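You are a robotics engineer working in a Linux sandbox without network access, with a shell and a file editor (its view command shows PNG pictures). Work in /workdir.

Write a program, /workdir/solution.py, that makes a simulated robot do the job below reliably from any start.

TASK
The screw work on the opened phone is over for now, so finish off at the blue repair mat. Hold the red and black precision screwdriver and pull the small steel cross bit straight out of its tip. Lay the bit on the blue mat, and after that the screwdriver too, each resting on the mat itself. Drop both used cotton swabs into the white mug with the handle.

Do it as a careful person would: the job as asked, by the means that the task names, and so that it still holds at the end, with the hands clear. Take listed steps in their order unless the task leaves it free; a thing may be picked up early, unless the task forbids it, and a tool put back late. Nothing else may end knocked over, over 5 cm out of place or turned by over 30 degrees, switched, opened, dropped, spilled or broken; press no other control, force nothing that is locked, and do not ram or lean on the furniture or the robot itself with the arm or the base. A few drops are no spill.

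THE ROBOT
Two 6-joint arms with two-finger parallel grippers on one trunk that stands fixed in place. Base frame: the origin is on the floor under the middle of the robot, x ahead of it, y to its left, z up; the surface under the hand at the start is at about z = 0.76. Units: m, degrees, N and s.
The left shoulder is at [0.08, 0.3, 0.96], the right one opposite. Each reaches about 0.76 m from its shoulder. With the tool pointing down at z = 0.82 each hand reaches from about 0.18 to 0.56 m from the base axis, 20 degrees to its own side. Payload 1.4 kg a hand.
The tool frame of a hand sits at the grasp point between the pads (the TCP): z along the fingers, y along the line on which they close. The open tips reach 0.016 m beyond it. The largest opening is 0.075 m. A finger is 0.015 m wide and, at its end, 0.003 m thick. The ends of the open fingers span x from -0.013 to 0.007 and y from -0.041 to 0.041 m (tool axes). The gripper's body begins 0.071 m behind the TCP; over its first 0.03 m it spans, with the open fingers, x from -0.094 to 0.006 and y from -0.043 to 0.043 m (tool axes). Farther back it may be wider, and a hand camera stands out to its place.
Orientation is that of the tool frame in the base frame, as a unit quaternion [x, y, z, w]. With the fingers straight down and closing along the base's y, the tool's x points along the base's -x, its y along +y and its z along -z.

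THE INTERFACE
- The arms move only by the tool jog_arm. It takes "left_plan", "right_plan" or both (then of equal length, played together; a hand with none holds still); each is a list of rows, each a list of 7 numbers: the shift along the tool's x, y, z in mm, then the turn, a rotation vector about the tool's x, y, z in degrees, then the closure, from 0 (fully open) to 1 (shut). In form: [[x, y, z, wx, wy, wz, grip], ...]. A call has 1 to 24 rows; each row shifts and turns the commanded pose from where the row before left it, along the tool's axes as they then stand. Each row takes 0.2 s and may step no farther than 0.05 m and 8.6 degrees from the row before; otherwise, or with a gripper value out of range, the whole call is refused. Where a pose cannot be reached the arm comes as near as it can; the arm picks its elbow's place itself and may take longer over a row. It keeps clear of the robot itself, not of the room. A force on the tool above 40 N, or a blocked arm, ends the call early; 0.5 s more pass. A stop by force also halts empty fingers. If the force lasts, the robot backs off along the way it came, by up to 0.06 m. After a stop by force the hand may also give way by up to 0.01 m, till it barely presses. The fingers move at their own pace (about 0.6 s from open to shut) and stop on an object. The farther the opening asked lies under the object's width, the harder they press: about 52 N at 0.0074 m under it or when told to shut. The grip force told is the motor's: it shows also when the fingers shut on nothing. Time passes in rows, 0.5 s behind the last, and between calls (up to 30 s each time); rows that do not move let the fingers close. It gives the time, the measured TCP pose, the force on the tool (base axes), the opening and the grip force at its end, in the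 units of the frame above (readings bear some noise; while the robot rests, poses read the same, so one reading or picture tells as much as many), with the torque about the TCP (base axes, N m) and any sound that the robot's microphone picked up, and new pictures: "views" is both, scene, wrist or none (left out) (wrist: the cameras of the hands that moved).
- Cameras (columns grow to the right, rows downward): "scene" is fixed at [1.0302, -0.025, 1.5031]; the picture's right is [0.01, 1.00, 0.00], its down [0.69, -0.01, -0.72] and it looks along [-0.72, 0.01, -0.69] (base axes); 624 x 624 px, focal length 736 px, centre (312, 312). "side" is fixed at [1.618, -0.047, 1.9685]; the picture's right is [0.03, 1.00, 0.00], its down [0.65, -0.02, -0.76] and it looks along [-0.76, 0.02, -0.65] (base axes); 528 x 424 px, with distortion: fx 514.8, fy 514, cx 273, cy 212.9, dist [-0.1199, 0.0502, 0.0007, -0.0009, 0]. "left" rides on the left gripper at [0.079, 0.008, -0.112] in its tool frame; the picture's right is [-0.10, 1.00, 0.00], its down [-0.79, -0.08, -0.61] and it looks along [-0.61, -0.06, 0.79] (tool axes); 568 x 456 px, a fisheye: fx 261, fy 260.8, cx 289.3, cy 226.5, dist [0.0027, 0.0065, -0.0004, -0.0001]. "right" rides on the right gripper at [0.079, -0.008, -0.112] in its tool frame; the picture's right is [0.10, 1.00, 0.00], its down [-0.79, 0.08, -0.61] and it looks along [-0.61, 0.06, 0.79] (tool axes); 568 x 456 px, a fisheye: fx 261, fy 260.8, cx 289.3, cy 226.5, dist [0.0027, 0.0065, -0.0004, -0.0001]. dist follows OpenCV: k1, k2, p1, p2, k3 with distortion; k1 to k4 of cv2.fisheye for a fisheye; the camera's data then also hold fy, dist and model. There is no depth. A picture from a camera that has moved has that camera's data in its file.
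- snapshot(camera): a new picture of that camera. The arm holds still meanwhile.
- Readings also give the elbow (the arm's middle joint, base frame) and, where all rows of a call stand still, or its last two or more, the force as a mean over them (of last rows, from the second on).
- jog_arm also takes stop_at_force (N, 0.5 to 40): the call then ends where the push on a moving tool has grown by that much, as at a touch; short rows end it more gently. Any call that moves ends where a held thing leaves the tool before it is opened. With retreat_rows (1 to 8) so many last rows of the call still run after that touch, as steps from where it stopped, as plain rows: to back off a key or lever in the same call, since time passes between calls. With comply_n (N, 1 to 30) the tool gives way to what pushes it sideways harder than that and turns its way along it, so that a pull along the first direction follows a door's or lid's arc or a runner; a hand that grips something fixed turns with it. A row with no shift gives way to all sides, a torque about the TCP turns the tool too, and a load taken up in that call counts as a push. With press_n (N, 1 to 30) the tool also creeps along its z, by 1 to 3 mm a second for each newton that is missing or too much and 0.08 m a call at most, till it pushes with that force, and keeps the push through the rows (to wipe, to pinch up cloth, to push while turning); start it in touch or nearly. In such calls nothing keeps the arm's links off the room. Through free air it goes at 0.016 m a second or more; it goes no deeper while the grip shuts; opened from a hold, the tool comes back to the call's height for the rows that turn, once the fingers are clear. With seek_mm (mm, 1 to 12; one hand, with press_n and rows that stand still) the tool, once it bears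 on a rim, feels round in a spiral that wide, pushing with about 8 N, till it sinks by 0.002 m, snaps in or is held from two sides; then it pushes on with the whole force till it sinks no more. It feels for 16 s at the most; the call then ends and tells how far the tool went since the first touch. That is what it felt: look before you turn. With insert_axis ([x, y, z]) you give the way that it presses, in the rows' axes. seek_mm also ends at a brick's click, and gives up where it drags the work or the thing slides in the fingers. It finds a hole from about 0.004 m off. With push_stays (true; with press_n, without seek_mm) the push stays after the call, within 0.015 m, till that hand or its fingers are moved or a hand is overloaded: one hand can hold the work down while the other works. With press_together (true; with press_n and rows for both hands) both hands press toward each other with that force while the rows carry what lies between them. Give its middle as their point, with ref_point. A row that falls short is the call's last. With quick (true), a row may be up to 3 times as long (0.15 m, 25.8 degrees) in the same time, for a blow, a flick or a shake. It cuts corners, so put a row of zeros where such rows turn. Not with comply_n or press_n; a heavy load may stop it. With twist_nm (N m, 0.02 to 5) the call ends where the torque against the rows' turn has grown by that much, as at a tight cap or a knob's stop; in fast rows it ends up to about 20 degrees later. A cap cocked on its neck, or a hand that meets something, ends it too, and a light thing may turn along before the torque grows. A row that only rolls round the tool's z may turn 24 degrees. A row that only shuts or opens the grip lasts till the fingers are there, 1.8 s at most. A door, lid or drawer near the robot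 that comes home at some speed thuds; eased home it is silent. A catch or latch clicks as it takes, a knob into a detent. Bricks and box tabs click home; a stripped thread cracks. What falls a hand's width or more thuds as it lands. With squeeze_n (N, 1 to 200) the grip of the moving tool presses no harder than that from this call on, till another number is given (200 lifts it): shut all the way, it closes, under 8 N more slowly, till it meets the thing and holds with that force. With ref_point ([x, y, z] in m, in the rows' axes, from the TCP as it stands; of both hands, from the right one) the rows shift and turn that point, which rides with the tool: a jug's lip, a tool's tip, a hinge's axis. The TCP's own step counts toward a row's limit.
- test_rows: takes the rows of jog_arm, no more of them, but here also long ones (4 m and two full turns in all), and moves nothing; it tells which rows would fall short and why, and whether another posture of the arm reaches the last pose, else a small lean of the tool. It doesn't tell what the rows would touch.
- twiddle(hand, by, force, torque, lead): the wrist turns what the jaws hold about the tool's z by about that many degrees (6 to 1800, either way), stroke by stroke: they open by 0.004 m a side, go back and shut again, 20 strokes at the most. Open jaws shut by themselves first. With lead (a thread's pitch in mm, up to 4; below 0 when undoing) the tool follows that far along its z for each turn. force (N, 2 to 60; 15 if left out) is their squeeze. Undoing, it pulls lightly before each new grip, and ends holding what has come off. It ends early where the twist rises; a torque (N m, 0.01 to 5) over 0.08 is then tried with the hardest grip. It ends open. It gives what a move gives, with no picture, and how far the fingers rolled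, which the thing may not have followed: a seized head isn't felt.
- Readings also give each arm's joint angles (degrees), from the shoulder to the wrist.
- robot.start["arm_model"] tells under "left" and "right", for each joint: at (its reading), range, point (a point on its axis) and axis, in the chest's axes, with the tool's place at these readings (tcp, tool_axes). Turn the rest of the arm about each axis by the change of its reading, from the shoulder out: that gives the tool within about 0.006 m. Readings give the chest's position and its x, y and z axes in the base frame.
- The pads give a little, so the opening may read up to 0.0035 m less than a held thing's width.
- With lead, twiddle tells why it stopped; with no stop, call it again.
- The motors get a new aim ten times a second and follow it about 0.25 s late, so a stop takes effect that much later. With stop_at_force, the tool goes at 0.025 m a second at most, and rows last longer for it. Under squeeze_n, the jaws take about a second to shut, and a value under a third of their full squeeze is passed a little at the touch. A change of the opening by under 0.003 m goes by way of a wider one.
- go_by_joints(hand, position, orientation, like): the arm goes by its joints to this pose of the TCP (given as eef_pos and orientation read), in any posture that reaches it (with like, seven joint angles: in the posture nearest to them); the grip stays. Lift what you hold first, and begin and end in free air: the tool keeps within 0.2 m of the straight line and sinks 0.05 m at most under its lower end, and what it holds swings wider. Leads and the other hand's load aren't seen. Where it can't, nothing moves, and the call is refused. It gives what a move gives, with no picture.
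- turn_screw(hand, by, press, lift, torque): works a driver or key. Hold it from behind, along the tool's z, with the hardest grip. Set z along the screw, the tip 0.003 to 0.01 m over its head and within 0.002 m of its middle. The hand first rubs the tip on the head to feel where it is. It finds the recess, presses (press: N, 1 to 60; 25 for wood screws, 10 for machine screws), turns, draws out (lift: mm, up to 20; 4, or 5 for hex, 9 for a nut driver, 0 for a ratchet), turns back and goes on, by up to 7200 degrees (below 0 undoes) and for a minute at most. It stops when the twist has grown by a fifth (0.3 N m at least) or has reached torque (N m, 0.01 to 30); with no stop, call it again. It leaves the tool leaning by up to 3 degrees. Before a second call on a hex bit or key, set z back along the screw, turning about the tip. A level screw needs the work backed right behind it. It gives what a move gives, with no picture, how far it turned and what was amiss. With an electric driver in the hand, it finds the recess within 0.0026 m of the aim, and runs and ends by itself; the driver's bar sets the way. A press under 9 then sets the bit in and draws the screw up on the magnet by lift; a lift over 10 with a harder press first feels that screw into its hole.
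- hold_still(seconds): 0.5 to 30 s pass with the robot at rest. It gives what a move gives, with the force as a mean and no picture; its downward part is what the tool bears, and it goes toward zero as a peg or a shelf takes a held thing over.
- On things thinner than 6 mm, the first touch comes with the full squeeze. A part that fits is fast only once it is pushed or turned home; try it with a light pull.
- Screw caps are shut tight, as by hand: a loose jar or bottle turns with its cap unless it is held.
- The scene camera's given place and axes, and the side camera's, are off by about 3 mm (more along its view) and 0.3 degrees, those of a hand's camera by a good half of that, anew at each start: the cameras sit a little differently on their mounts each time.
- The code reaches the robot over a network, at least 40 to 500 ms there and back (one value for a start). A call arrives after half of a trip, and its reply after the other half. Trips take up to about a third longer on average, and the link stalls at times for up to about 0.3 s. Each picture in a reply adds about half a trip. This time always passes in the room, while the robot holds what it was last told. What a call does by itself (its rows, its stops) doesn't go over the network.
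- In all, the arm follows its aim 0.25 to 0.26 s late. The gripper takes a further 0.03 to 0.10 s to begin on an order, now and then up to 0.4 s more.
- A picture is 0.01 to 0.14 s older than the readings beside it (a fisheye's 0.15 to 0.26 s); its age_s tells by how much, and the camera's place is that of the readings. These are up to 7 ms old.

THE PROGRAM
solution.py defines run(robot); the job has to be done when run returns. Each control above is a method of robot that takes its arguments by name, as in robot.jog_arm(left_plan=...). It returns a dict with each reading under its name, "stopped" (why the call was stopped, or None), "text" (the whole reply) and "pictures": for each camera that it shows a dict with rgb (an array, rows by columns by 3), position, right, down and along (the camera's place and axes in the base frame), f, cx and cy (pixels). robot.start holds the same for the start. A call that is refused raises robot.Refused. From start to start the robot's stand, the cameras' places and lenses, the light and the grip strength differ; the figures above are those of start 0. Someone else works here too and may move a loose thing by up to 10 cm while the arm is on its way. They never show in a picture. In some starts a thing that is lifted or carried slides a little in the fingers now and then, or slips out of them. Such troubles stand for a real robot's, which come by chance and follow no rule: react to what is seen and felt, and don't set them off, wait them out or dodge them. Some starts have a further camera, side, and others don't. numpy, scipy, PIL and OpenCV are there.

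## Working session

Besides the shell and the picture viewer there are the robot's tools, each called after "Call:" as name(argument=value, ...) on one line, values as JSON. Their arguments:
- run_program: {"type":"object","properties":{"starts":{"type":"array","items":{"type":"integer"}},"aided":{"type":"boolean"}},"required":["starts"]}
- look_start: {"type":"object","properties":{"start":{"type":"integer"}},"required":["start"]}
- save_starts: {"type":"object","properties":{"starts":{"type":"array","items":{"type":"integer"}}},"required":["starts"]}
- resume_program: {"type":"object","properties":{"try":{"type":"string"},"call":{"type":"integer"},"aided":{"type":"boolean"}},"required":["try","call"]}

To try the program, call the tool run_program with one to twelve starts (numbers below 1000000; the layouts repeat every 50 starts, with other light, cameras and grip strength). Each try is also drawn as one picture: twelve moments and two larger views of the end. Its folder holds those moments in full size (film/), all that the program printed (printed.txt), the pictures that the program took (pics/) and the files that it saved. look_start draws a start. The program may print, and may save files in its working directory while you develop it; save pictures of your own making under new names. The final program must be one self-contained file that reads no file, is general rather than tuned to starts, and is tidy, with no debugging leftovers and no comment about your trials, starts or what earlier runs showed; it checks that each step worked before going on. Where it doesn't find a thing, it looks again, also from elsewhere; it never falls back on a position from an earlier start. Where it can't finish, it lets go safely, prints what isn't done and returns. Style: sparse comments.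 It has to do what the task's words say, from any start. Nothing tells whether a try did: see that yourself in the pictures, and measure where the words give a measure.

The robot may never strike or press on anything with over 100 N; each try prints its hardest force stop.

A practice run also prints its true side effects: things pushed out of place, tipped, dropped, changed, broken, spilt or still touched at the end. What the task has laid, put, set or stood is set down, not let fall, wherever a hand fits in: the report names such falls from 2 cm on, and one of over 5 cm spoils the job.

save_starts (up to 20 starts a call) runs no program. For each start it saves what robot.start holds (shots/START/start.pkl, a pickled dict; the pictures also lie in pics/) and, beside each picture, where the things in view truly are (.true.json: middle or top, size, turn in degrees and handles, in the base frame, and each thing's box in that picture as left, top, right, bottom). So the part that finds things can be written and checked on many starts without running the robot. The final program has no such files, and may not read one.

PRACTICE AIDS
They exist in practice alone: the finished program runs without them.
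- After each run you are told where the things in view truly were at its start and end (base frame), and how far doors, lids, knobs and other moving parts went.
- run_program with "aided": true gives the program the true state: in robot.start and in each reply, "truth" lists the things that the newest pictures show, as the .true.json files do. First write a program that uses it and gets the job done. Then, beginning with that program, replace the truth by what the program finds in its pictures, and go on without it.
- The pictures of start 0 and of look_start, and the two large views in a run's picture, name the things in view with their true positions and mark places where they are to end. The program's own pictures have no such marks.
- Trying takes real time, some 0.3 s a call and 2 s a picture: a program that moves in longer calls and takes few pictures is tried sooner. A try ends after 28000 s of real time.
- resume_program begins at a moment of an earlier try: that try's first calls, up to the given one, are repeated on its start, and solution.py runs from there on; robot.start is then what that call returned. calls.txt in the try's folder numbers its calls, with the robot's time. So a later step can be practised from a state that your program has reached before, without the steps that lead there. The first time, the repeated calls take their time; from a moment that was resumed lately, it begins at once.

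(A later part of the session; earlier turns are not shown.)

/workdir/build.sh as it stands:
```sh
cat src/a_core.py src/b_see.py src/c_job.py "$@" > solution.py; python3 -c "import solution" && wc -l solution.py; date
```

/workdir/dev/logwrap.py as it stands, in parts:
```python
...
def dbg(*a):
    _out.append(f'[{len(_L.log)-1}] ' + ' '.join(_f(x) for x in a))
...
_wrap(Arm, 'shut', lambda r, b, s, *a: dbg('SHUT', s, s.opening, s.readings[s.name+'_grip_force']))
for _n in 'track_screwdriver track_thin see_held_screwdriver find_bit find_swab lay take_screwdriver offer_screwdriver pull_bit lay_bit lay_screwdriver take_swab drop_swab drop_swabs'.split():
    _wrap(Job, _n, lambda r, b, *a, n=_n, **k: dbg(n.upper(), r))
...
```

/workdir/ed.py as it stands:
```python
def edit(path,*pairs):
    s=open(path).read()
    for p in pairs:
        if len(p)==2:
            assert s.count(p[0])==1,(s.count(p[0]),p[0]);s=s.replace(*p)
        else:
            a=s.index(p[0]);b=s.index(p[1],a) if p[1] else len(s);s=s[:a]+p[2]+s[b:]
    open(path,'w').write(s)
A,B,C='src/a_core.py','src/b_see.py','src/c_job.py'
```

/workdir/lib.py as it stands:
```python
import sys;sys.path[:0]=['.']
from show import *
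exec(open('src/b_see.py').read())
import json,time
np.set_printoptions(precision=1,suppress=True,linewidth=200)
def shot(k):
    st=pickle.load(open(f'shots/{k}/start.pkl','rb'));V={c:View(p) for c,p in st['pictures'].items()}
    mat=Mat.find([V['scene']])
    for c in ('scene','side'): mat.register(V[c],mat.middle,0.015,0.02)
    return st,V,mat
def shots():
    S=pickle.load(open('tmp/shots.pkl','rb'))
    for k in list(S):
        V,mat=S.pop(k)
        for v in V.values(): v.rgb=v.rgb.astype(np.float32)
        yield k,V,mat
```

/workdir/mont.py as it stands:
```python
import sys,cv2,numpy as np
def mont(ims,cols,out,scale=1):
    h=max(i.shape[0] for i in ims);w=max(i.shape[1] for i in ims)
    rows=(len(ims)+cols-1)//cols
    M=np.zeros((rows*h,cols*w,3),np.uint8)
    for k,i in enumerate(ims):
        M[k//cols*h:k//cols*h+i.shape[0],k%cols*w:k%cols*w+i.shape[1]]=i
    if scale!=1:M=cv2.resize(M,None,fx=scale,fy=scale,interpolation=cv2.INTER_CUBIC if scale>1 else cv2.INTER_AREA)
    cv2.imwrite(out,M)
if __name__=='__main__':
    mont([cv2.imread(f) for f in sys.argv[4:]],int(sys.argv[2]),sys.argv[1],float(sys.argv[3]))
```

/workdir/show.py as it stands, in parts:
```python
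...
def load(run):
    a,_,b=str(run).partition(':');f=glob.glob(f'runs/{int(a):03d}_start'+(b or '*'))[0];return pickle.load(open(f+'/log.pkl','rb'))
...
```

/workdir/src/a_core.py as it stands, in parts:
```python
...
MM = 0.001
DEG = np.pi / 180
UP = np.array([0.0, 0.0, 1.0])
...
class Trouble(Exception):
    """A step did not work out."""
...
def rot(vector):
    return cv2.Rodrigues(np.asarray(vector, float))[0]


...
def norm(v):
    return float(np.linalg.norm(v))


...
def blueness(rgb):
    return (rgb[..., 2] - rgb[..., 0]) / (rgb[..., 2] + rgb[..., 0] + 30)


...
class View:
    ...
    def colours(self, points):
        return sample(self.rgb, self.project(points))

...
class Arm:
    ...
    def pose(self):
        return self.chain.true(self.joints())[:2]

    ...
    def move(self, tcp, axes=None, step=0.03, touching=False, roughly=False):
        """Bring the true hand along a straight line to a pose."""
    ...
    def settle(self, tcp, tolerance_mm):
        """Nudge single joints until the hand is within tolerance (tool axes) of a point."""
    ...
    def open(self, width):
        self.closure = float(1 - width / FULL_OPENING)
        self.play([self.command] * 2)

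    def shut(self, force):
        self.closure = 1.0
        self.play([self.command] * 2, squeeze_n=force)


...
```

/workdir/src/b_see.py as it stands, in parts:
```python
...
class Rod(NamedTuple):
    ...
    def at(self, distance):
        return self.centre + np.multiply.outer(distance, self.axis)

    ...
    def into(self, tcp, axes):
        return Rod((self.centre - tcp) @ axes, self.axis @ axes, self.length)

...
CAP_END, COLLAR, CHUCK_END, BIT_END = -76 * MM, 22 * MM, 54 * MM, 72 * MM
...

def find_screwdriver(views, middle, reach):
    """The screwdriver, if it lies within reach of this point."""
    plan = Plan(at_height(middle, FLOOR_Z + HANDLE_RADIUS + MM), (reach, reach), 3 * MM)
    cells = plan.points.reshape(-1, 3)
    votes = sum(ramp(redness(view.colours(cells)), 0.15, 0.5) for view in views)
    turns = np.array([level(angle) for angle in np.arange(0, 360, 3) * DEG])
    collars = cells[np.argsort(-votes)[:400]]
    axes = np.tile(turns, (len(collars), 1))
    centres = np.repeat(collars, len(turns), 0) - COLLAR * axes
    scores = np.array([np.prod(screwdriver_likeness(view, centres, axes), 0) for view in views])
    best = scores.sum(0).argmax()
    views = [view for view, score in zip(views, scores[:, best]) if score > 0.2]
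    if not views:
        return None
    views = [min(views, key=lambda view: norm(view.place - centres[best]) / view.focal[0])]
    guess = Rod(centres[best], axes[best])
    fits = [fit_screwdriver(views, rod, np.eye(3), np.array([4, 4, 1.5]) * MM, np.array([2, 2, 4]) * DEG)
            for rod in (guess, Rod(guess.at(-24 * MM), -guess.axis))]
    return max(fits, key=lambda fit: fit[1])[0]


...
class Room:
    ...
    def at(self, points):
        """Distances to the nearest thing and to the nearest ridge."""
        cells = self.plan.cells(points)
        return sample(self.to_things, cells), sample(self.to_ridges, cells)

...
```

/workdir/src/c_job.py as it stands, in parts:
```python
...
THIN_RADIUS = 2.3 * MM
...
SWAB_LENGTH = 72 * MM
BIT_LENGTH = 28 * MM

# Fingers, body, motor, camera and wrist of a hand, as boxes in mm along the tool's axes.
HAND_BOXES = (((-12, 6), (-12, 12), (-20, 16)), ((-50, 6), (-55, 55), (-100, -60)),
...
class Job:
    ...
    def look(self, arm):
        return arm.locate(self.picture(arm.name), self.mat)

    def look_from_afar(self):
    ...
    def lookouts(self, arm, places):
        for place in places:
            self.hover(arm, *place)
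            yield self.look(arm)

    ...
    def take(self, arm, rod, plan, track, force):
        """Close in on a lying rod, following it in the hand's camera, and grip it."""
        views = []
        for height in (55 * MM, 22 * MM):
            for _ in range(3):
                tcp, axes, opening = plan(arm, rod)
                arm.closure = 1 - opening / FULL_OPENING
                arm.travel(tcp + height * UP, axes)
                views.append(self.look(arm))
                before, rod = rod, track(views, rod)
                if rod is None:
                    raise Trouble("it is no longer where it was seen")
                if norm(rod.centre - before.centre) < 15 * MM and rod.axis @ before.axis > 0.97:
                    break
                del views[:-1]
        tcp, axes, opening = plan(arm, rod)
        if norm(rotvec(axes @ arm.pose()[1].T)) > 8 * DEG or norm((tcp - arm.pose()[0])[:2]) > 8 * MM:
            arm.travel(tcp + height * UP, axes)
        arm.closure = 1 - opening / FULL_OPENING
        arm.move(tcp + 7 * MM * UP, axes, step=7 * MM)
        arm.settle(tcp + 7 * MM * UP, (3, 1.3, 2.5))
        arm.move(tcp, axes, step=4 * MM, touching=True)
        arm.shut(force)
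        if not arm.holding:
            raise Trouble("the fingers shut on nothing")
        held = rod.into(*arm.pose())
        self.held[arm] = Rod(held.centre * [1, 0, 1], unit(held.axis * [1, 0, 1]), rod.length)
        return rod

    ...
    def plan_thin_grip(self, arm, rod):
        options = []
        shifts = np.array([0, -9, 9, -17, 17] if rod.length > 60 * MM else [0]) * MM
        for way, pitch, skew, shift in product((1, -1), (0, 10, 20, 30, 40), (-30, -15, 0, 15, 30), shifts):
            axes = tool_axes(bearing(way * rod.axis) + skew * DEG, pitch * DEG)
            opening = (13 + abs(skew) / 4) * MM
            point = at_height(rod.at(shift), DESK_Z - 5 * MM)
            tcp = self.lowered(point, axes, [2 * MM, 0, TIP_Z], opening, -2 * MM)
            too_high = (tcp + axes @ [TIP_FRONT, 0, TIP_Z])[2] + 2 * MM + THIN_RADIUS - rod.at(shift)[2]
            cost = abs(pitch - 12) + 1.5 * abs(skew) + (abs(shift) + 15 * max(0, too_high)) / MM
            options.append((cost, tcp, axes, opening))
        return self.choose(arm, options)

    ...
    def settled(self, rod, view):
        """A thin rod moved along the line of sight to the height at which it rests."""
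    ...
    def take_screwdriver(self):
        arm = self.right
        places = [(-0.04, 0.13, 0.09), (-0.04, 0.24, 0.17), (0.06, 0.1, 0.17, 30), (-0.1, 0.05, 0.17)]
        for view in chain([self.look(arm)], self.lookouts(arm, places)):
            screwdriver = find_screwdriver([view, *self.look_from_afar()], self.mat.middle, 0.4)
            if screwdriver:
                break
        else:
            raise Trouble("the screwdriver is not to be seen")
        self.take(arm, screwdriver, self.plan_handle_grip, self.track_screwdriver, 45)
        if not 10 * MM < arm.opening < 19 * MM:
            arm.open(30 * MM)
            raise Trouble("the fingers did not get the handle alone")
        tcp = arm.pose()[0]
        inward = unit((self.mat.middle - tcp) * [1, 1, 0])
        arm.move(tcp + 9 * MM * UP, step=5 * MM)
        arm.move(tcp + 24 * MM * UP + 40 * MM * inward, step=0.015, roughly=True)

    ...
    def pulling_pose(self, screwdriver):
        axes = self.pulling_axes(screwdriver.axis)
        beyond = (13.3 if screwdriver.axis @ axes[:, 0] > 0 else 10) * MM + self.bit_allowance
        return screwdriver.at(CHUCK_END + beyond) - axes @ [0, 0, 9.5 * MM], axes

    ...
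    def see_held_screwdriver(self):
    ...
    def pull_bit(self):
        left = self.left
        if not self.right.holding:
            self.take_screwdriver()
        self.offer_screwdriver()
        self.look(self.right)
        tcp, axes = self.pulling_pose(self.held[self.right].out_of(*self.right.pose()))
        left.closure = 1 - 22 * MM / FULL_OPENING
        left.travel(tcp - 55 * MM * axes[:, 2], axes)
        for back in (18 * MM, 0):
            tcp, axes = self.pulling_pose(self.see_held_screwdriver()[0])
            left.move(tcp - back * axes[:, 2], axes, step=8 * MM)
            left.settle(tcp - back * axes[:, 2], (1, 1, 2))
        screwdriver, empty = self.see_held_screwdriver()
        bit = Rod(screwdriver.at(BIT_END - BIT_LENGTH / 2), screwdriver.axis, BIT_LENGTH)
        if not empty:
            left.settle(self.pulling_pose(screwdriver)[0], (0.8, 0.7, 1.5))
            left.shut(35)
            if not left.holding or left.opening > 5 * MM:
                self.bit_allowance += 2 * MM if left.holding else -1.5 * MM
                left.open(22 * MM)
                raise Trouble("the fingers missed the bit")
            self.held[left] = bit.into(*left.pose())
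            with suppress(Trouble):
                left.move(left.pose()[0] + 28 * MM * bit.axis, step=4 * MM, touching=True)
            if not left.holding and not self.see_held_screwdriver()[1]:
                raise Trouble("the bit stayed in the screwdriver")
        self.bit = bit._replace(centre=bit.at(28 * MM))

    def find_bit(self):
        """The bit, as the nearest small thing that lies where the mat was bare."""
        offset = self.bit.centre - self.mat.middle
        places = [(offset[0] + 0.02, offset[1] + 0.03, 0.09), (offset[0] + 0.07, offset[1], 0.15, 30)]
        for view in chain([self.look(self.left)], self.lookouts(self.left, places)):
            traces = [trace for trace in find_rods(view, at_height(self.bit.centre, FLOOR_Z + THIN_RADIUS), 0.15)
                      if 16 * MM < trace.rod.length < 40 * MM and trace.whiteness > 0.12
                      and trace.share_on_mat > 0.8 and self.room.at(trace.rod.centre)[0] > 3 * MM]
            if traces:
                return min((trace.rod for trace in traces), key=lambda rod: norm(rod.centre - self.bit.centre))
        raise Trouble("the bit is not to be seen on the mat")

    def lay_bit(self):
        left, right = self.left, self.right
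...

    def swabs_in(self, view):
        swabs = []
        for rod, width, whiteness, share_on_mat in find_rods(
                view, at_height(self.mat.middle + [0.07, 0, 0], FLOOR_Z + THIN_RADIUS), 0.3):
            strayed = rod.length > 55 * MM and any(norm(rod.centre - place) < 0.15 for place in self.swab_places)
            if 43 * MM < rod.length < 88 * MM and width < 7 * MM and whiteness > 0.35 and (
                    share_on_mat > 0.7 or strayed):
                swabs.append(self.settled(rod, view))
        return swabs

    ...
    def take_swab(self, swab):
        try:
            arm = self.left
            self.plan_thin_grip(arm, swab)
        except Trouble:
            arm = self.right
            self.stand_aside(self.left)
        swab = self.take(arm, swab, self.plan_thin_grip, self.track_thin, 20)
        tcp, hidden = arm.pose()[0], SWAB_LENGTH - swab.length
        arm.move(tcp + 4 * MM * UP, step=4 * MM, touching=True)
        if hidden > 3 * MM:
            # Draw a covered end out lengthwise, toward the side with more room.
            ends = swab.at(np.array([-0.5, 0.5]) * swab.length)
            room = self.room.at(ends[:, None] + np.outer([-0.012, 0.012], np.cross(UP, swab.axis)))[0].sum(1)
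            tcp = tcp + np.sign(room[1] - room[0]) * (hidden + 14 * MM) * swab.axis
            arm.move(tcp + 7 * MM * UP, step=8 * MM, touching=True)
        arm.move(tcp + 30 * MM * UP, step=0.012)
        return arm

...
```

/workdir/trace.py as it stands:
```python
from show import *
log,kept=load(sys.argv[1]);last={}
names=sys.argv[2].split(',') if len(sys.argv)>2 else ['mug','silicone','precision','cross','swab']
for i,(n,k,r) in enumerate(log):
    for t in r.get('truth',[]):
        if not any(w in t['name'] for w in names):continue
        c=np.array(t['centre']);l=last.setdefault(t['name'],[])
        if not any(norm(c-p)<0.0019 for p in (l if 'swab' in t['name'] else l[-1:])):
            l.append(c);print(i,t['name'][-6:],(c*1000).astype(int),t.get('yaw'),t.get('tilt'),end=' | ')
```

```bash
cd /workdir && awk -F'[][]' '$2>=27 && $2<=41' runs/010_start9/dbg.txt | grep -v look | cut -c1-150; awk -F'[][]' '$2>=53 && $2<=75' runs/010_start9/dbg.txt | grep -v -E "look|move" | cut -c1-150; echo; awk -F'[][]' '$2>=70 && $2<=84' runs/010_start6/dbg.txt | grep -v look| cut -c1-150; python3 - <<'E'
import sys;sys.path[:0]=['.']
from lib import *
for run in ('10:9','10:5','10:6','10:8','10:12','10:14','9:1','9:4'):
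    log,_=load(run)
    k=[i for i,(n,a,r) in enumerate(log) if a.get('squeeze_n')==35][-1]
    a,b=log[k][2],log[k+1][2]
    print(run,k,*[((np.array(b[s+'_eef_pos'])-a[s+'_eef_pos'])/MM,np.array(b[s+'_contact_force'])) for s in ('left','right')],b['left_opening'],b['clock']-a['clock'],[x for x in b if 'hear' in x or 'sound' in x])
E
```

```text
[27] move right (108.4 -129.5 43.8) err (-0.5 0.7 1.4) F3 q [15 58 70 30 57 39] t 46
[27] OFFER_SCREWDRIVER None
[29] move left (-21.8 134.1 80.9) err (0.9 -0.4 0.5) F2 q [ 15  19 114  31  91   0] t 48
[30] move left (25.7 -56.0 80.9) err (1.9 0.1 0.9) F3 q [22 41 94 18 51 22] t 51.4
[32] SEE_HELD_SCREWDRIVER Rod((95.8 -120.2 36.1) h165 s0 L0) False
[33] move left (28.6 -83.2 55.2) err (0.0 0.7 -0.1) F2 q [25 46 92 11 52 27] t 54.8
[33] settle left (-0.1 -0.6 0.4) -> (-0.1 -0.6 0.4) 0
[35] SEE_HELD_SCREWDRIVER Rod((95.8 -120.3 36.2) h165 s1 L0) False
[36] move left (30.0 -96.5 43.4) err (-1.6 0.7 -1.2) F2 q [26 49 91 10 52 28] t 57.7
[37] settle left (-1.9 -1.1 -0.2) -> (0.3 -0.1 -0.7) 1
[39] SEE_HELD_SCREWDRIVER Rod((95.9 -120.4 36.3) h166 s1 L0) False
[39] settle left (-0.6 0.3 -1.1) -> (-0.6 0.3 -1.1) 0
[40] SHUT left 0.0032 34.2
[41] move left (1.8 -90.3 43.5) err (6.0 -0.7 1.0) F2 q [ 27  44 100   2  53  30] t 65.1
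[41] PULL_BIT None
[54] FIND_BIT Rod((101.3 -147.9 5.0) h94 s0 L31)
[54] LAY_BIT None
[58] SEE_HELD_SCREWDRIVER Rod((91.0 -178.9 33.6) h153 s-10 L0) True
[63] settle right (-3.0 1.1 1.3) -> (-3.0 1.1 1.3) 0
[68] LAY Rod((35.4 -86.0 12.8) h96 s0 L0)
[69] LAY_SCREWDRIVER None
[74] FIND_SWAB Rod((41.6 6.9 5.0) h111 s0 L75)

[71] SEE_HELD_SCREWDRIVER Rod((73.6 -147.8 36.2) h151 s2 L0) False
[73] settle left (-0.5 0.8 2.0) -> (-0.5 -0.1 1.5) 2
[74] SHUT left 0.0032 30.3
[75] NOTE heard: pop
[75] NOTE stopped in row 11 (left hand): the held thing left the tool; the commanded pose is now the measured one
[75] FAIL move stopped in row 11 (left hand): the held thing left the tool; the commanded pose is now the
[77] SEE_HELD_SCREWDRIVER Rod((68.3 -144.3 39.5) h153 s3 L0) True
[77] PULL_BIT None
[78] move right (82.2 -206.1 41.6) err (-1.7 2.2 -2.7) F5 q [ 7 52 81 21 55 40] t 110.2
[80] move left (-6.5 -92.3 96.0) err (0.7 -0.6 -0.3) F1 q [25 54 64 43 45  8] t 112.7
[81] move left (18.4 -76.1 96.0) err (1.3 -2.2 0.7) F1 q [35 40 81 25 89  0] t 115.9
[82] FIND_BIT Rod((0.9 -132.7 5.0) h4 s0 L31)
[82] LAY_BIT None
[83] move left (-20.0 135.0 96.0) err (-1.3 -0.2 0.5) F3 q [ 12  25 101  35  88  -1] t 120.2
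10:9 40 (array([-21.2,   6.3,   1. ]), array([-1.4,  0.3,  0.7])) (array([-6.4,  4.9,  1.8]), array([-3.2,  0.1,  1. ])) 0.0014 2.8999999999999915 []
10:5 39 (array([-28.5,  10. ,  -2.8]), array([-5.8,  2.1,  1.6])) (array([-4.7,  3.6,  0.6]), array([1.4, 0.9, 0.3])) 0.0032 2.9000000000000057 ['heard']
10:6 74 (array([-23.6,  15.1,  -0.5]), array([-4.7,  0.4,  0.5])) (array([-2.8,  3.6,  0.9]), array([ 0.1, -0.5, -1.1])) 0.0 2.700000000000003 ['heard']
10:8 38 (array([-28.3,   9.4,  -3.3]), array([-0.5,  0.3, -1. ])) (array([-3.7,  2.2,  1. ]), array([ 0. , -0.1,  0.6])) 0.003 2.799999999999997 ['heard']
10:12 39 (array([-27.2,  10.1,  -5.3]), array([-1.9,  1.9,  0.9])) (array([-2.8,  2.3,  1.3]), array([-0.5,  0.5,  1.4])) 0.0034 2.8999999999999986 ['heard']
10:14 42 (array([-27.7,   9. ,  -2.7]), array([ 3. , -1.6, -1.6])) (array([-3.9,  3.2,  1. ]), array([0. , 0.6, 0.5])) 0.0032 3.0999999999999943 ['heard']
9:1 39 (array([-27.2,   7.7,  -1.8]), array([-4.2,  0.9,  0.9])) (array([-1.5,  1.7,  0.6]), array([1.7, 0.5, 0.6])) 0.0033 2.799999999999997 ['heard']
9:4 43 (array([-30. ,   9. ,  -2.4]), array([ 3.1, -0.7,  0.7])) (array([-6.3,  1.9, -0.2]), array([-0.4, -0.1, -0.7])) 0.003 3.200000000000003 ['heard']
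```

```bash
cd /workdir && python3 show.py 10:9 37,38,44,48 4 2 170,90,410,330; cp tmp/a.png tmp/b.png; python3 show.py 10:6 70,71,72,73,76,77 4 2 170,90,410,330; python3 -c "
import cv2,numpy as np
a=cv2.imread('tmp/a.png');b=cv2.imread('tmp/b.png');w=max(a.shape[1],b.shape[1])
cv2.imwrite('tmp/a.png',np.vstack([np.pad(x,((0,0),(0,w-x.shape[1]),(0,0))) for x in (b,a)]))"
```

```text
(no output)
```

View /workdir/tmp/a.png

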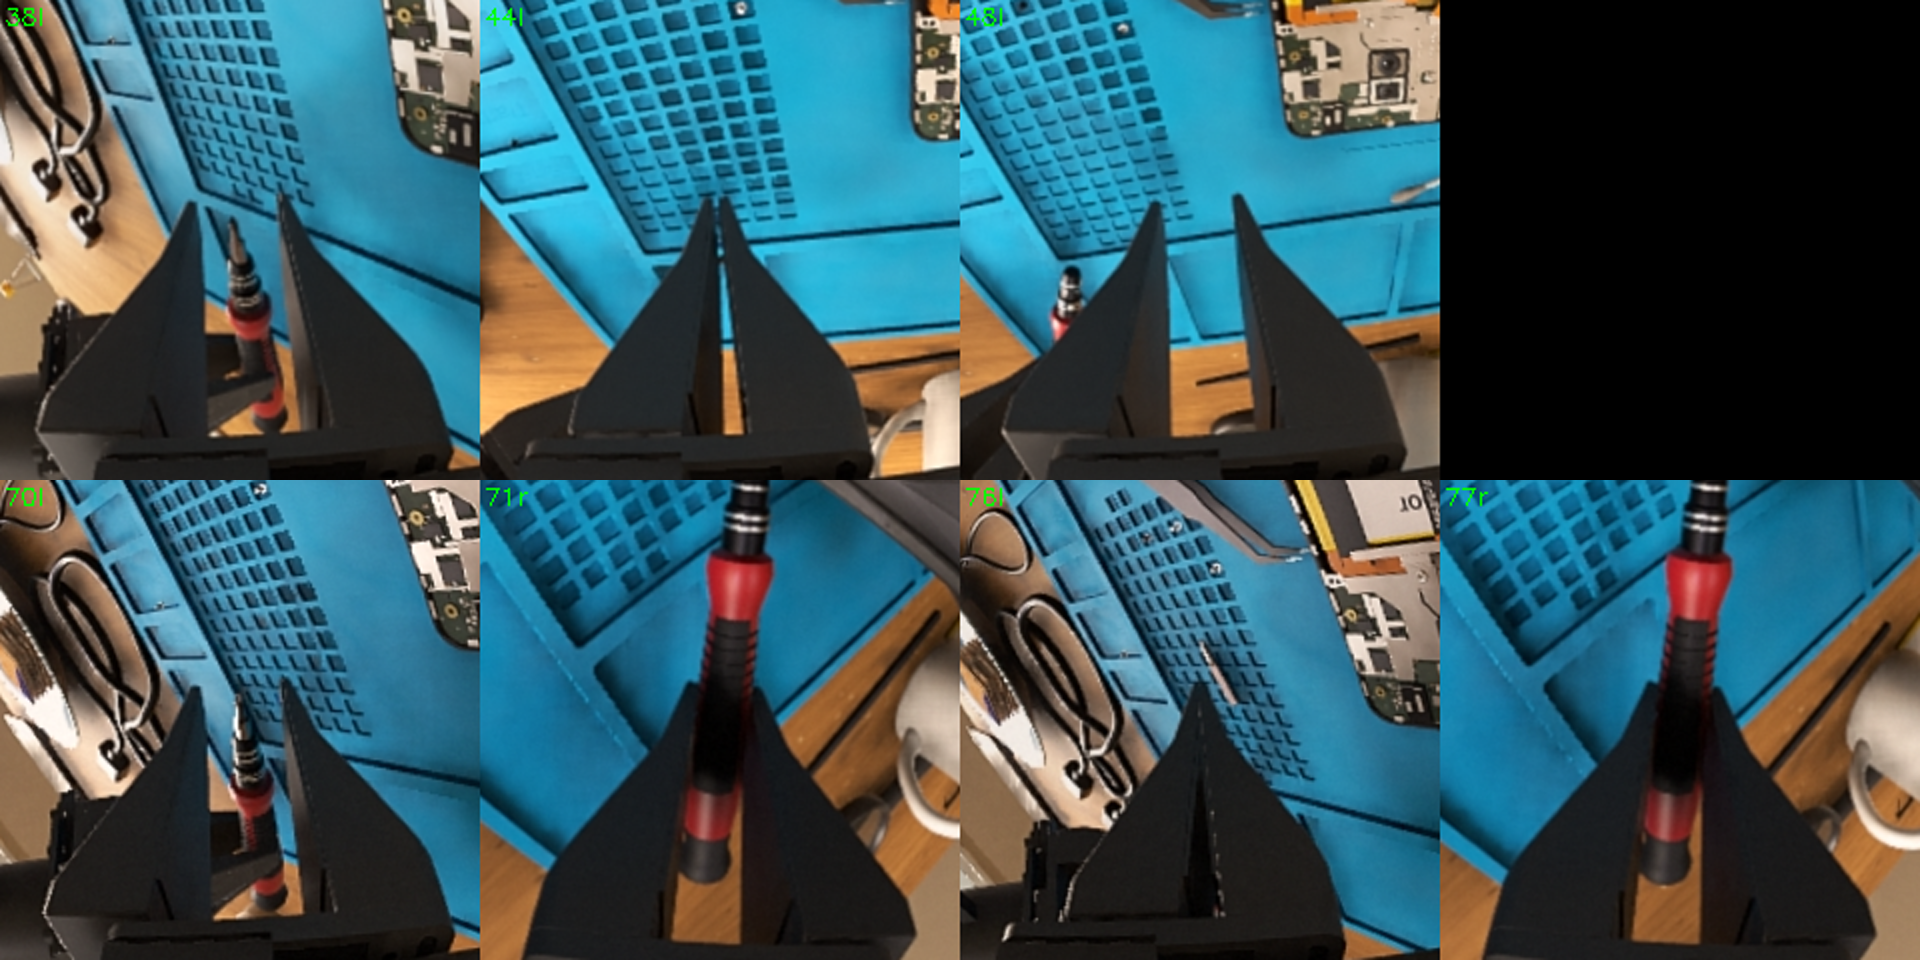

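```bash
cd /workdir && cat > tmp/u6.py <<'E'
import sys,glob,re
for f in sorted(sum([glob.glob(f'runs/{int(a):03d}_*/dbg.txt') for a in sys.argv[1:]],[])):
    L=open(f).read().split('\n')
    for i,l in enumerate(L):
        if 'SHUT' in l and any('TRACK_THIN' in x for x in L[i-6:i]):
            z=lambda s:re.findall(r'\(([^)]*)\)',s)
            print(f[5:-8],'tgt',z(L[i-1])[0],'| settle',z(L[i-2])[1],'| err',z(L[i-1])[1],'|',l.split('SHUT')[1])
E
python3 tmp/u6.py 8 9 10
```

```text
009_start1 tgt 40.5 8.9 17.4 | settle -0.4 -0.5 0.9 | err 0.4 -0.2 1.8 |  left 0.0009 43.2
009_start1 tgt 15.2 62.1 17.4 | settle -1.2 1.2 0.2 | err 1.3 -0.9 1.1 |  left 0.0007 48.3
009_start1 tgt 57.8 77.6 18.8 | settle -1.9 -1.2 -1.9 | err 1.7 0.1 2.0 |  left 0.0009 50
009_start4 tgt 40.8 8.5 17.4 | settle 0.0 0.3 2.2 | err -0.7 0.2 3.3 |  left 0 43.3
009_start4 tgt 27.7 4.0 17.4 | settle -1.1 0.9 0.0 | err 0.7 -1.0 3.4 |  left 0.0012 16.6
009_start4 tgt 13.8 62.8 17.4 | settle -1.3 0.4 0.2 | err 2.9 -1.2 3.3 |  left 0.001 36.2
010_start12 tgt 40.4 9.4 17.4 | settle 0.2 -0.7 -0.1 | err 0.1 -0.1 1.9 |  left 0.001 40.2
010_start12 tgt 14.1 62.4 17.4 | settle -1.6 0.3 0.4 | err -1.0 0.7 2.2 |  left 0.0008 50.9
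010_start13 tgt 40.7 9.0 17.4 | settle -1.0 0.8 -0.7 | err -0.8 0.2 4.2 |  left 0.001 36
010_start13 tgt 14.2 62.4 17.4 | settle -0.0 -0.0 0.2 | err 0.3 -0.6 3.6 |  left 0.001 44.3
010_start14 tgt 40.8 8.5 17.4 | settle 0.1 -0.0 0.8 | err -0.0 -0.2 2.1 |  left 0.0008 53.3
010_start14 tgt 13.7 62.6 17.4 | settle -2.5 -0.6 -0.2 | err 1.7 0.7 2.2 |  left 0.0008 52.6
010_start14 tgt 36.9 44.3 17.4 | settle 2.0 -0.6 1.2 | err 1.9 0.5 1.6 |  left 0.0008 40.4
010_start5 tgt 40.5 9.2 17.4 | settle -0.5 1.2 -0.1 | err 0.6 -0.3 2.9 |  left 0.001 46.2
010_start5 tgt 13.7 62.6 17.4 | settle -1.3 -0.8 -0.3 | err 0.8 -0.7 2.8 |  left 0.001 53.3
010_start6 tgt 40.6 8.9 17.4 | settle -0.2 1.1 -1.3 | err 1.3 -0.6 3.4 |  left 0.0011 19.6
010_start6 tgt 13.8 62.7 17.4 | settle -1.5 0.3 -0.9 | err -0.6 0.0 3.4 |  left 0.0008 42.2
010_start7 tgt 40.4 9.4 17.4 | settle -1.9 0.6 -1.4 | err 0.1 -0.6 2.5 |  left 0.001 35.5
010_start7 tgt 13.8 62.7 17.4 | settle 0.2 0.7 0.3 | err -0.9 -0.6 1.7 |  left 0.001 33.1
010_start8 tgt 40.7 9.0 17.4 | settle -0.7 0.5 -0.7 | err -0.4 -0.3 2.6 |  left 0.0008 55.4
010_start8 tgt 13.7 62.6 17.4 | settle 0.3 -0.5 -0.0 | err 3.0 -1.4 2.8 |  left 0.003 24.8
010_start9 tgt 40.5 8.9 17.4 | settle -1.7 -0.5 1.8 | err -0.8 0.4 1.6 |  left 0.0011 24.5
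010_start9 tgt 14.7 62.3 17.4 | settle -1.9 -0.5 0.6 | err -1.2 1.6 1.2 |  left 0 31.3
010_start9 tgt 14.9 60.9 17.4 | settle 1.4 -0.1 0.8 | err 0.2 -0.7 1.5 |  left 0.0007 51.8
```

```bash
cd /workdir && cat > moved.py <<'E'
from show import *
"""per aided run: things that moved between start and end, besides the task's"""
for a in sys.argv[1:]:
  for f in sorted(glob.glob(f'runs/{int(a):03d}_*/log.pkl')):
    log,_=pickle.load(open(f,'rb'));first={};mv={};lastsw=[];bit=None
    for i,(n,k,r) in enumerate(log):
        for t in r.get('truth',[]):
            c=np.array(t['centre']);nm=t['name']
            if 'cross bit' in nm: bit=c
            if any(w in nm for w in('swab','precision','cross bit','swivel','pick','cracker')):continue
            d=norm(c-first.setdefault(nm,c))
            if d>.003: mv.setdefault(nm,[i,0]);mv[nm][1]=max(mv[nm][1],round(d*1000))
    print(f[5:-8],len(first),'cams',list(log[0][2]['pictures']),'bit',bit,mv)
E
python3 moved.py 9 10
```

```text
009_start1 37 cams ['scene', 'right', 'left', 'side'] bit [ 0.47  -0.02   0.765] {'tiny screw': [25, 75], 'sensor ribbon': [109, 11], 'back cover': [109, 27]}
009_start4 38 cams ['scene', 'right', 'left', 'side'] bit [ 0.424 -0.021  0.765] {'tiny screw': [27, 75], 'back cover': [204, 24], 'sensor ribbon': [205, 17]}
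010_start12 37 cams ['scene', 'right', 'left', 'side'] bit [ 0.378 -0.069  0.765] {'tiny screw': [25, 75], 'sensor ribbon': [108, 18], 'back cover': [108, 27]}
010_start13 32 cams ['scene', 'right', 'left', 'side'] bit [ 0.224 -0.108  0.775] {'sensor ribbon': [145, 16], 'back cover': [145, 23]}
010_start14 38 cams ['scene', 'right', 'left', 'side'] bit [ 0.427 -0.024  0.765] {'tiny screw': [26, 75], 'back cover': [113, 30], 'sensor ribbon': [114, 17]}
010_start5 36 cams ['scene', 'right', 'left', 'side'] bit [ 0.455 -0.025  0.765] {'tiny screw': [24, 18], 'back cover': [108, 27], 'sensor ribbon': [109, 17]}
010_start6 41 cams ['scene', 'right', 'left', 'side'] bit [ 0.469 -0.054  0.765] {'tiny screw': [25, 75], 'back cover': [138, 27], 'sensor ribbon': [140, 16]}
010_start7 34 cams ['scene', 'right', 'left', 'side'] bit [ 0.224 -0.158  0.775] {'back cover': [145, 19], 'sensor ribbon': [146, 16]}
010_start8 38 cams ['scene', 'right', 'left', 'side'] bit [ 0.368 -0.015  0.765] {'tiny screw': [25, 75], 'sensor ribbon': [106, 14], 'back cover': [106, 16]}
010_start9 40 cams ['scene', 'right', 'left', 'side'] bit [ 0.521 -0.068  0.765] {'tiny screw': [26, 75], 'back cover': [128, 19], 'sensor ribbon': [129, 15]}
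```

```bash
cd /workdir && for s in 10:14 10:8 9:1 10:12; do python3 trace.py $s "back cover"; echo; done; python3 - <<'E'
import sys;sys.path[:0]=['.']
from lib import *
log,_=load('10:12');seen={}
for n,k,r in log:
    for t in r.get('truth',[]):
        if any(w in t['name'] for w in ('cover','ribbon','swab','phone')): seen.setdefault((t['name'],tuple(t['size'])if 0 else 0),t)
for t in seen.values(): print({k:v for k,v in t.items() if k not in('box','boxes')})
print([i for i,(n,k,r) in enumerate(log) if i>90 and 'left' in r.get('pictures',{})])
E
python3 show.py 10:12 99,102,104,131 2 2 120,30,480,300
```

```text
5  cover [339 162 769] 70.0 179 | 112  cover [340 164 770] 71.0 178 | 113  cover [339 164 773] 71.0 176 | 114  cover [356 153 769] 61.0 178 | 131  cover [365 148 772] 56.0 175 | 132  cover [366 149 769] 57.0 178 | 
5  cover [289 162 769] 70.0 179 | 106  cover [288 159 770] 67.0 179 | 108  cover [297 151 770] 61.0 177 | 109  cover [296 152 779] 60.0 170 | 126  cover [298 151 767] 60.0 179 | 
5  cover [389 162 769] 70.0 179 | 108  cover [388 162 771] 69.0 177 | 109  cover [368 165 773] 85.0 175 | 110  cover [367 160 785] 84.0 163 | 111  cover [374 152 767] 72.0 179 | 
5  cover [289 112 769] 70.0 179 | 108  cover [290 112 773] 69.0 176 | 109  cover [307 103 773] 61.0 175 | 110  cover [308 104 786] 60.0 163 | 127  cover [314 104 766] 62.0 180 | 
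{'name': 'used cotton swab', 'centre': [0.409, 0.037, 0.765], 'size': [0.072, 0.004, 0.005], 'yaw': -69.0, 'tilt': 30, 'foot_top_z': [0.762, 0.768]}
{'name': 'back cover', 'centre': [0.289, 0.112, 0.769], 'size': [0.076, 0.137, 0.007], 'yaw': 70.0, 'tilt': 179, 'foot_top_z': [0.765, 0.774]}
{'name': 'sensor ribbon', 'centre': [0.311, 0.053, 0.775], 'corners': [[0.338, 0.012, 0.77], [0.299, 0.106, 0.769], [0.299, 0.106, 0.769], [0.318, 0.017, 0.775]], 'top_z': 0.78}
{'name': 'opened phone', 'centre': [0.307, -0.003, 0.767], 'size': [0.072, 0.148, 0.007], 'yaw': -90.0, 'tilt': 0, 'foot_top_z': [0.763, 0.77]}
{'name': 'phone battery', 'centre': [0.295, -0.003, 0.768], 'size': [0.062, 0.079, 0.004], 'yaw': -90.0, 'tilt': 0, 'foot_top_z': [0.766, 0.77]}
{'name': 'sensor ribbon plug', 'centre': [0.339, 0.012, 0.77], 'size': [0.005, 0.004, 0.001], 'yaw': -90.0, 'tilt': 0, 'foot_top_z': [0.769, 0.77]}
[99, 102, 104, 112, 116, 120, 129]
```

View /workdir/tmp/a.png

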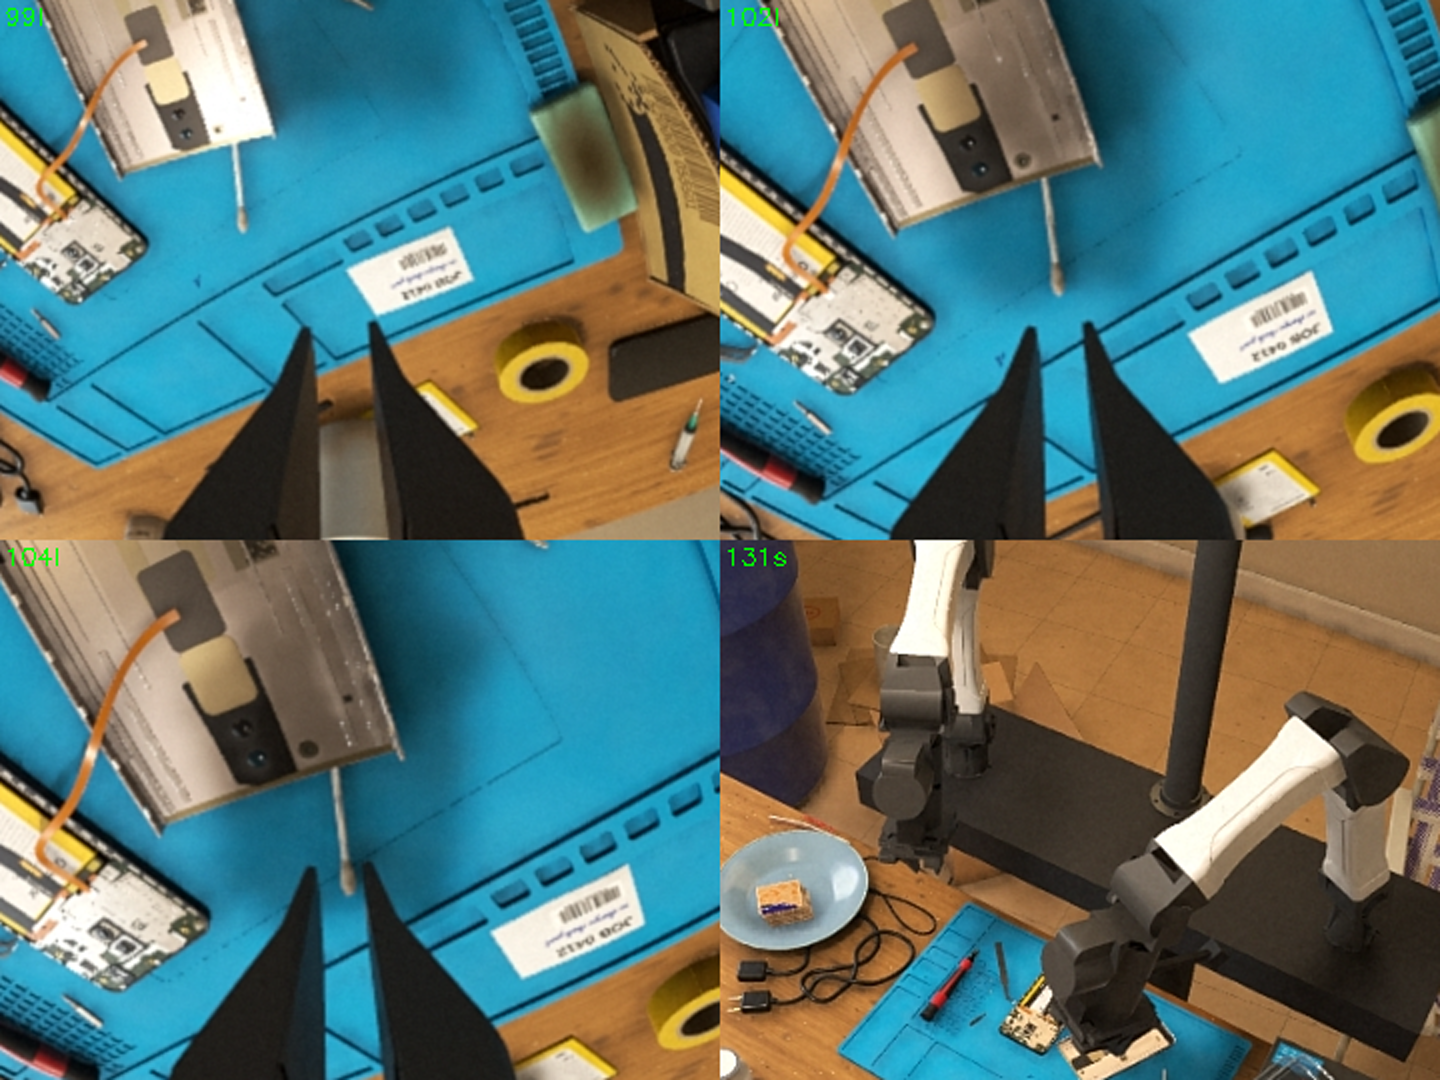

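```bash
cd /workdir && cat > tmp/e.py <<'E'
import sys;sys.path[:0]=['.']
from ed import *
edit(B,('def find_screwdriver(views, middle, reach):','def find_screwdriver(views, middle, reach, least=0.2):'),
('if score > 0.2]','if score > least]'))
edit(C,
('        places = [(-0.04, 0.13, 0.09), (-0.04, 0.24','        else:\n            raise Trouble("the screwdriver is not to be seen")',
'''        places = [(-0.07, 0.22, 0.15), (0, 0.08, 0.17), (0.04, 0.3, 0.17, 30), (-0.1, 0.1, 0.13)]
        for view in chain([self.look(arm)], self.lookouts(arm, places)):
            screwdriver = find_screwdriver([view, *self.look_from_afar()], arm.shoulder + [0.3, 0.13, 0], 0.3, 0.3)
            if screwdriver:
                break
'''),
('opening, -2 * MM)','opening, -PRESS)'),
('[2] + 2 * MM + THIN_RADIUS','[2] + PRESS + THIN_RADIUS'),
('BIT_LENGTH = 28 * MM\n','BIT_LENGTH = 28 * MM\nPRESS = 4.5 * MM\n'),
('''        arm.move(tcp + 7 * MM * UP, axes, step=7 * MM)
        arm.settle(tcp + 7 * MM * UP, (3, 1.3, 2.5))
''','''        arm.move(tcp + 9 * MM * UP, axes, step=7 * MM)
        arm.settle(tcp + 9 * MM * UP, (3, 1.3, 2.5))
'''),
('for height in (55 * MM, 22 * MM):','for height in (56 * MM, 24 * MM):'),
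('        screwdriver, empty = self.see_held_screwdriver()\n        bit = Rod','    def find_bit','''        screwdriver, empty = self.see_held_screwdriver()
        bit = Rod(screwdriver.at(BIT_END - BIT_LENGTH / 2), screwdriver.axis, BIT_LENGTH)
        if not empty:
            left.settle(self.pulling_pose(screwdriver)[0], (0.8, 0.7, 1.5))
            left.shut(45)
            if not left.holding or left.opening > 5 * MM:
                self.bit_allowance += 2 * MM if left.holding else -1.5 * MM
                left.open(22 * MM)
                raise Trouble("the fingers missed the bit")
            self.held[left] = bit.into(*left.pose())
            self.draw_bit_out(bit.axis)
        self.bit = bit._replace(centre=bit.at(30 * MM))

    def draw_bit_out(self, axis):
        left = self.left
        for stroke in (34 * MM, 12 * MM, 12 * MM):
            with suppress(Trouble):
                left.move(left.pose()[0] + stroke * axis, step=4 * MM, touching=True)
            screwdriver, empty = self.see_held_screwdriver()
            tcp, axes = left.pose()
            gap = (tcp + BIT_GRIP_Z * axes[:, 2] - screwdriver.at(CHUCK_END)) @ axis
            if empty or left.holding and gap > BIT_LENGTH + 11 * MM:
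                return
            if left.opening < 2.2 * MM:
                break
        left.open(22 * MM)
        raise Trouble("the bit stayed in the screwdriver")

'''),
('axes @ [0, 0, 9.5 * MM], axes','BIT_GRIP_Z * axes[:, 2], axes'),
('PRESS = 4.5','BIT_GRIP_Z = 9.5 * MM\nPRESS = 4.5'),
('''                swabs.append(self.settled(rod, view))
''','''                beyond = rod.at(np.outer([-1, 1], rod.length / 2 + np.arange(4, 15) * MM))
                rear, front = (blueness(view.colours(beyond)) > 0.25).mean(1)
                swabs.append(self.settled(rod._replace(axis=-rod.axis) if rear > front else rod, view))
'''),
('    def swabs_in(self, view):\n','    def swabs_in(self, view):\n        """The swabs in a picture, each with its axis toward the freer end."""\n'),
('        tcp, hidden = arm.pose()[0], SWAB_LENGTH - swab.length','        return arm\n','''        (tcp, axes), hidden = arm.pose(), SWAB_LENGTH - swab.length
        if hidden > 5 * MM:
            # Draw a covered end out at a slope, so that what lies on it slides off and stays.
            pivot, tilt = swab.at(swab.length / 2 - SWAB_LENGTH), rot(np.cross(swab.axis, UP) * 32 * DEG)
            tcp = pivot + tilt @ (tcp - pivot) + 4 * MM * swab.axis
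            arm.move(tcp, tilt @ axes, step=4 * MM, touching=True, roughly=True)
            tcp = tcp + (hidden + 8 * MM) * swab.axis
            arm.move(tcp, step=8 * MM, touching=True, roughly=True)
        arm.move(tcp + 30 * MM * UP, step=0.01, roughly=True)
'''))
E
python3 tmp/e.py; sed -i "s/'track_screwdriver track_thin /'draw_bit_out track_screwdriver track_thin /" dev/logwrap.py; sh build.sh dev/logwrap.py
```

```text
1390 solution.py
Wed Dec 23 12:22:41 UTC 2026
```

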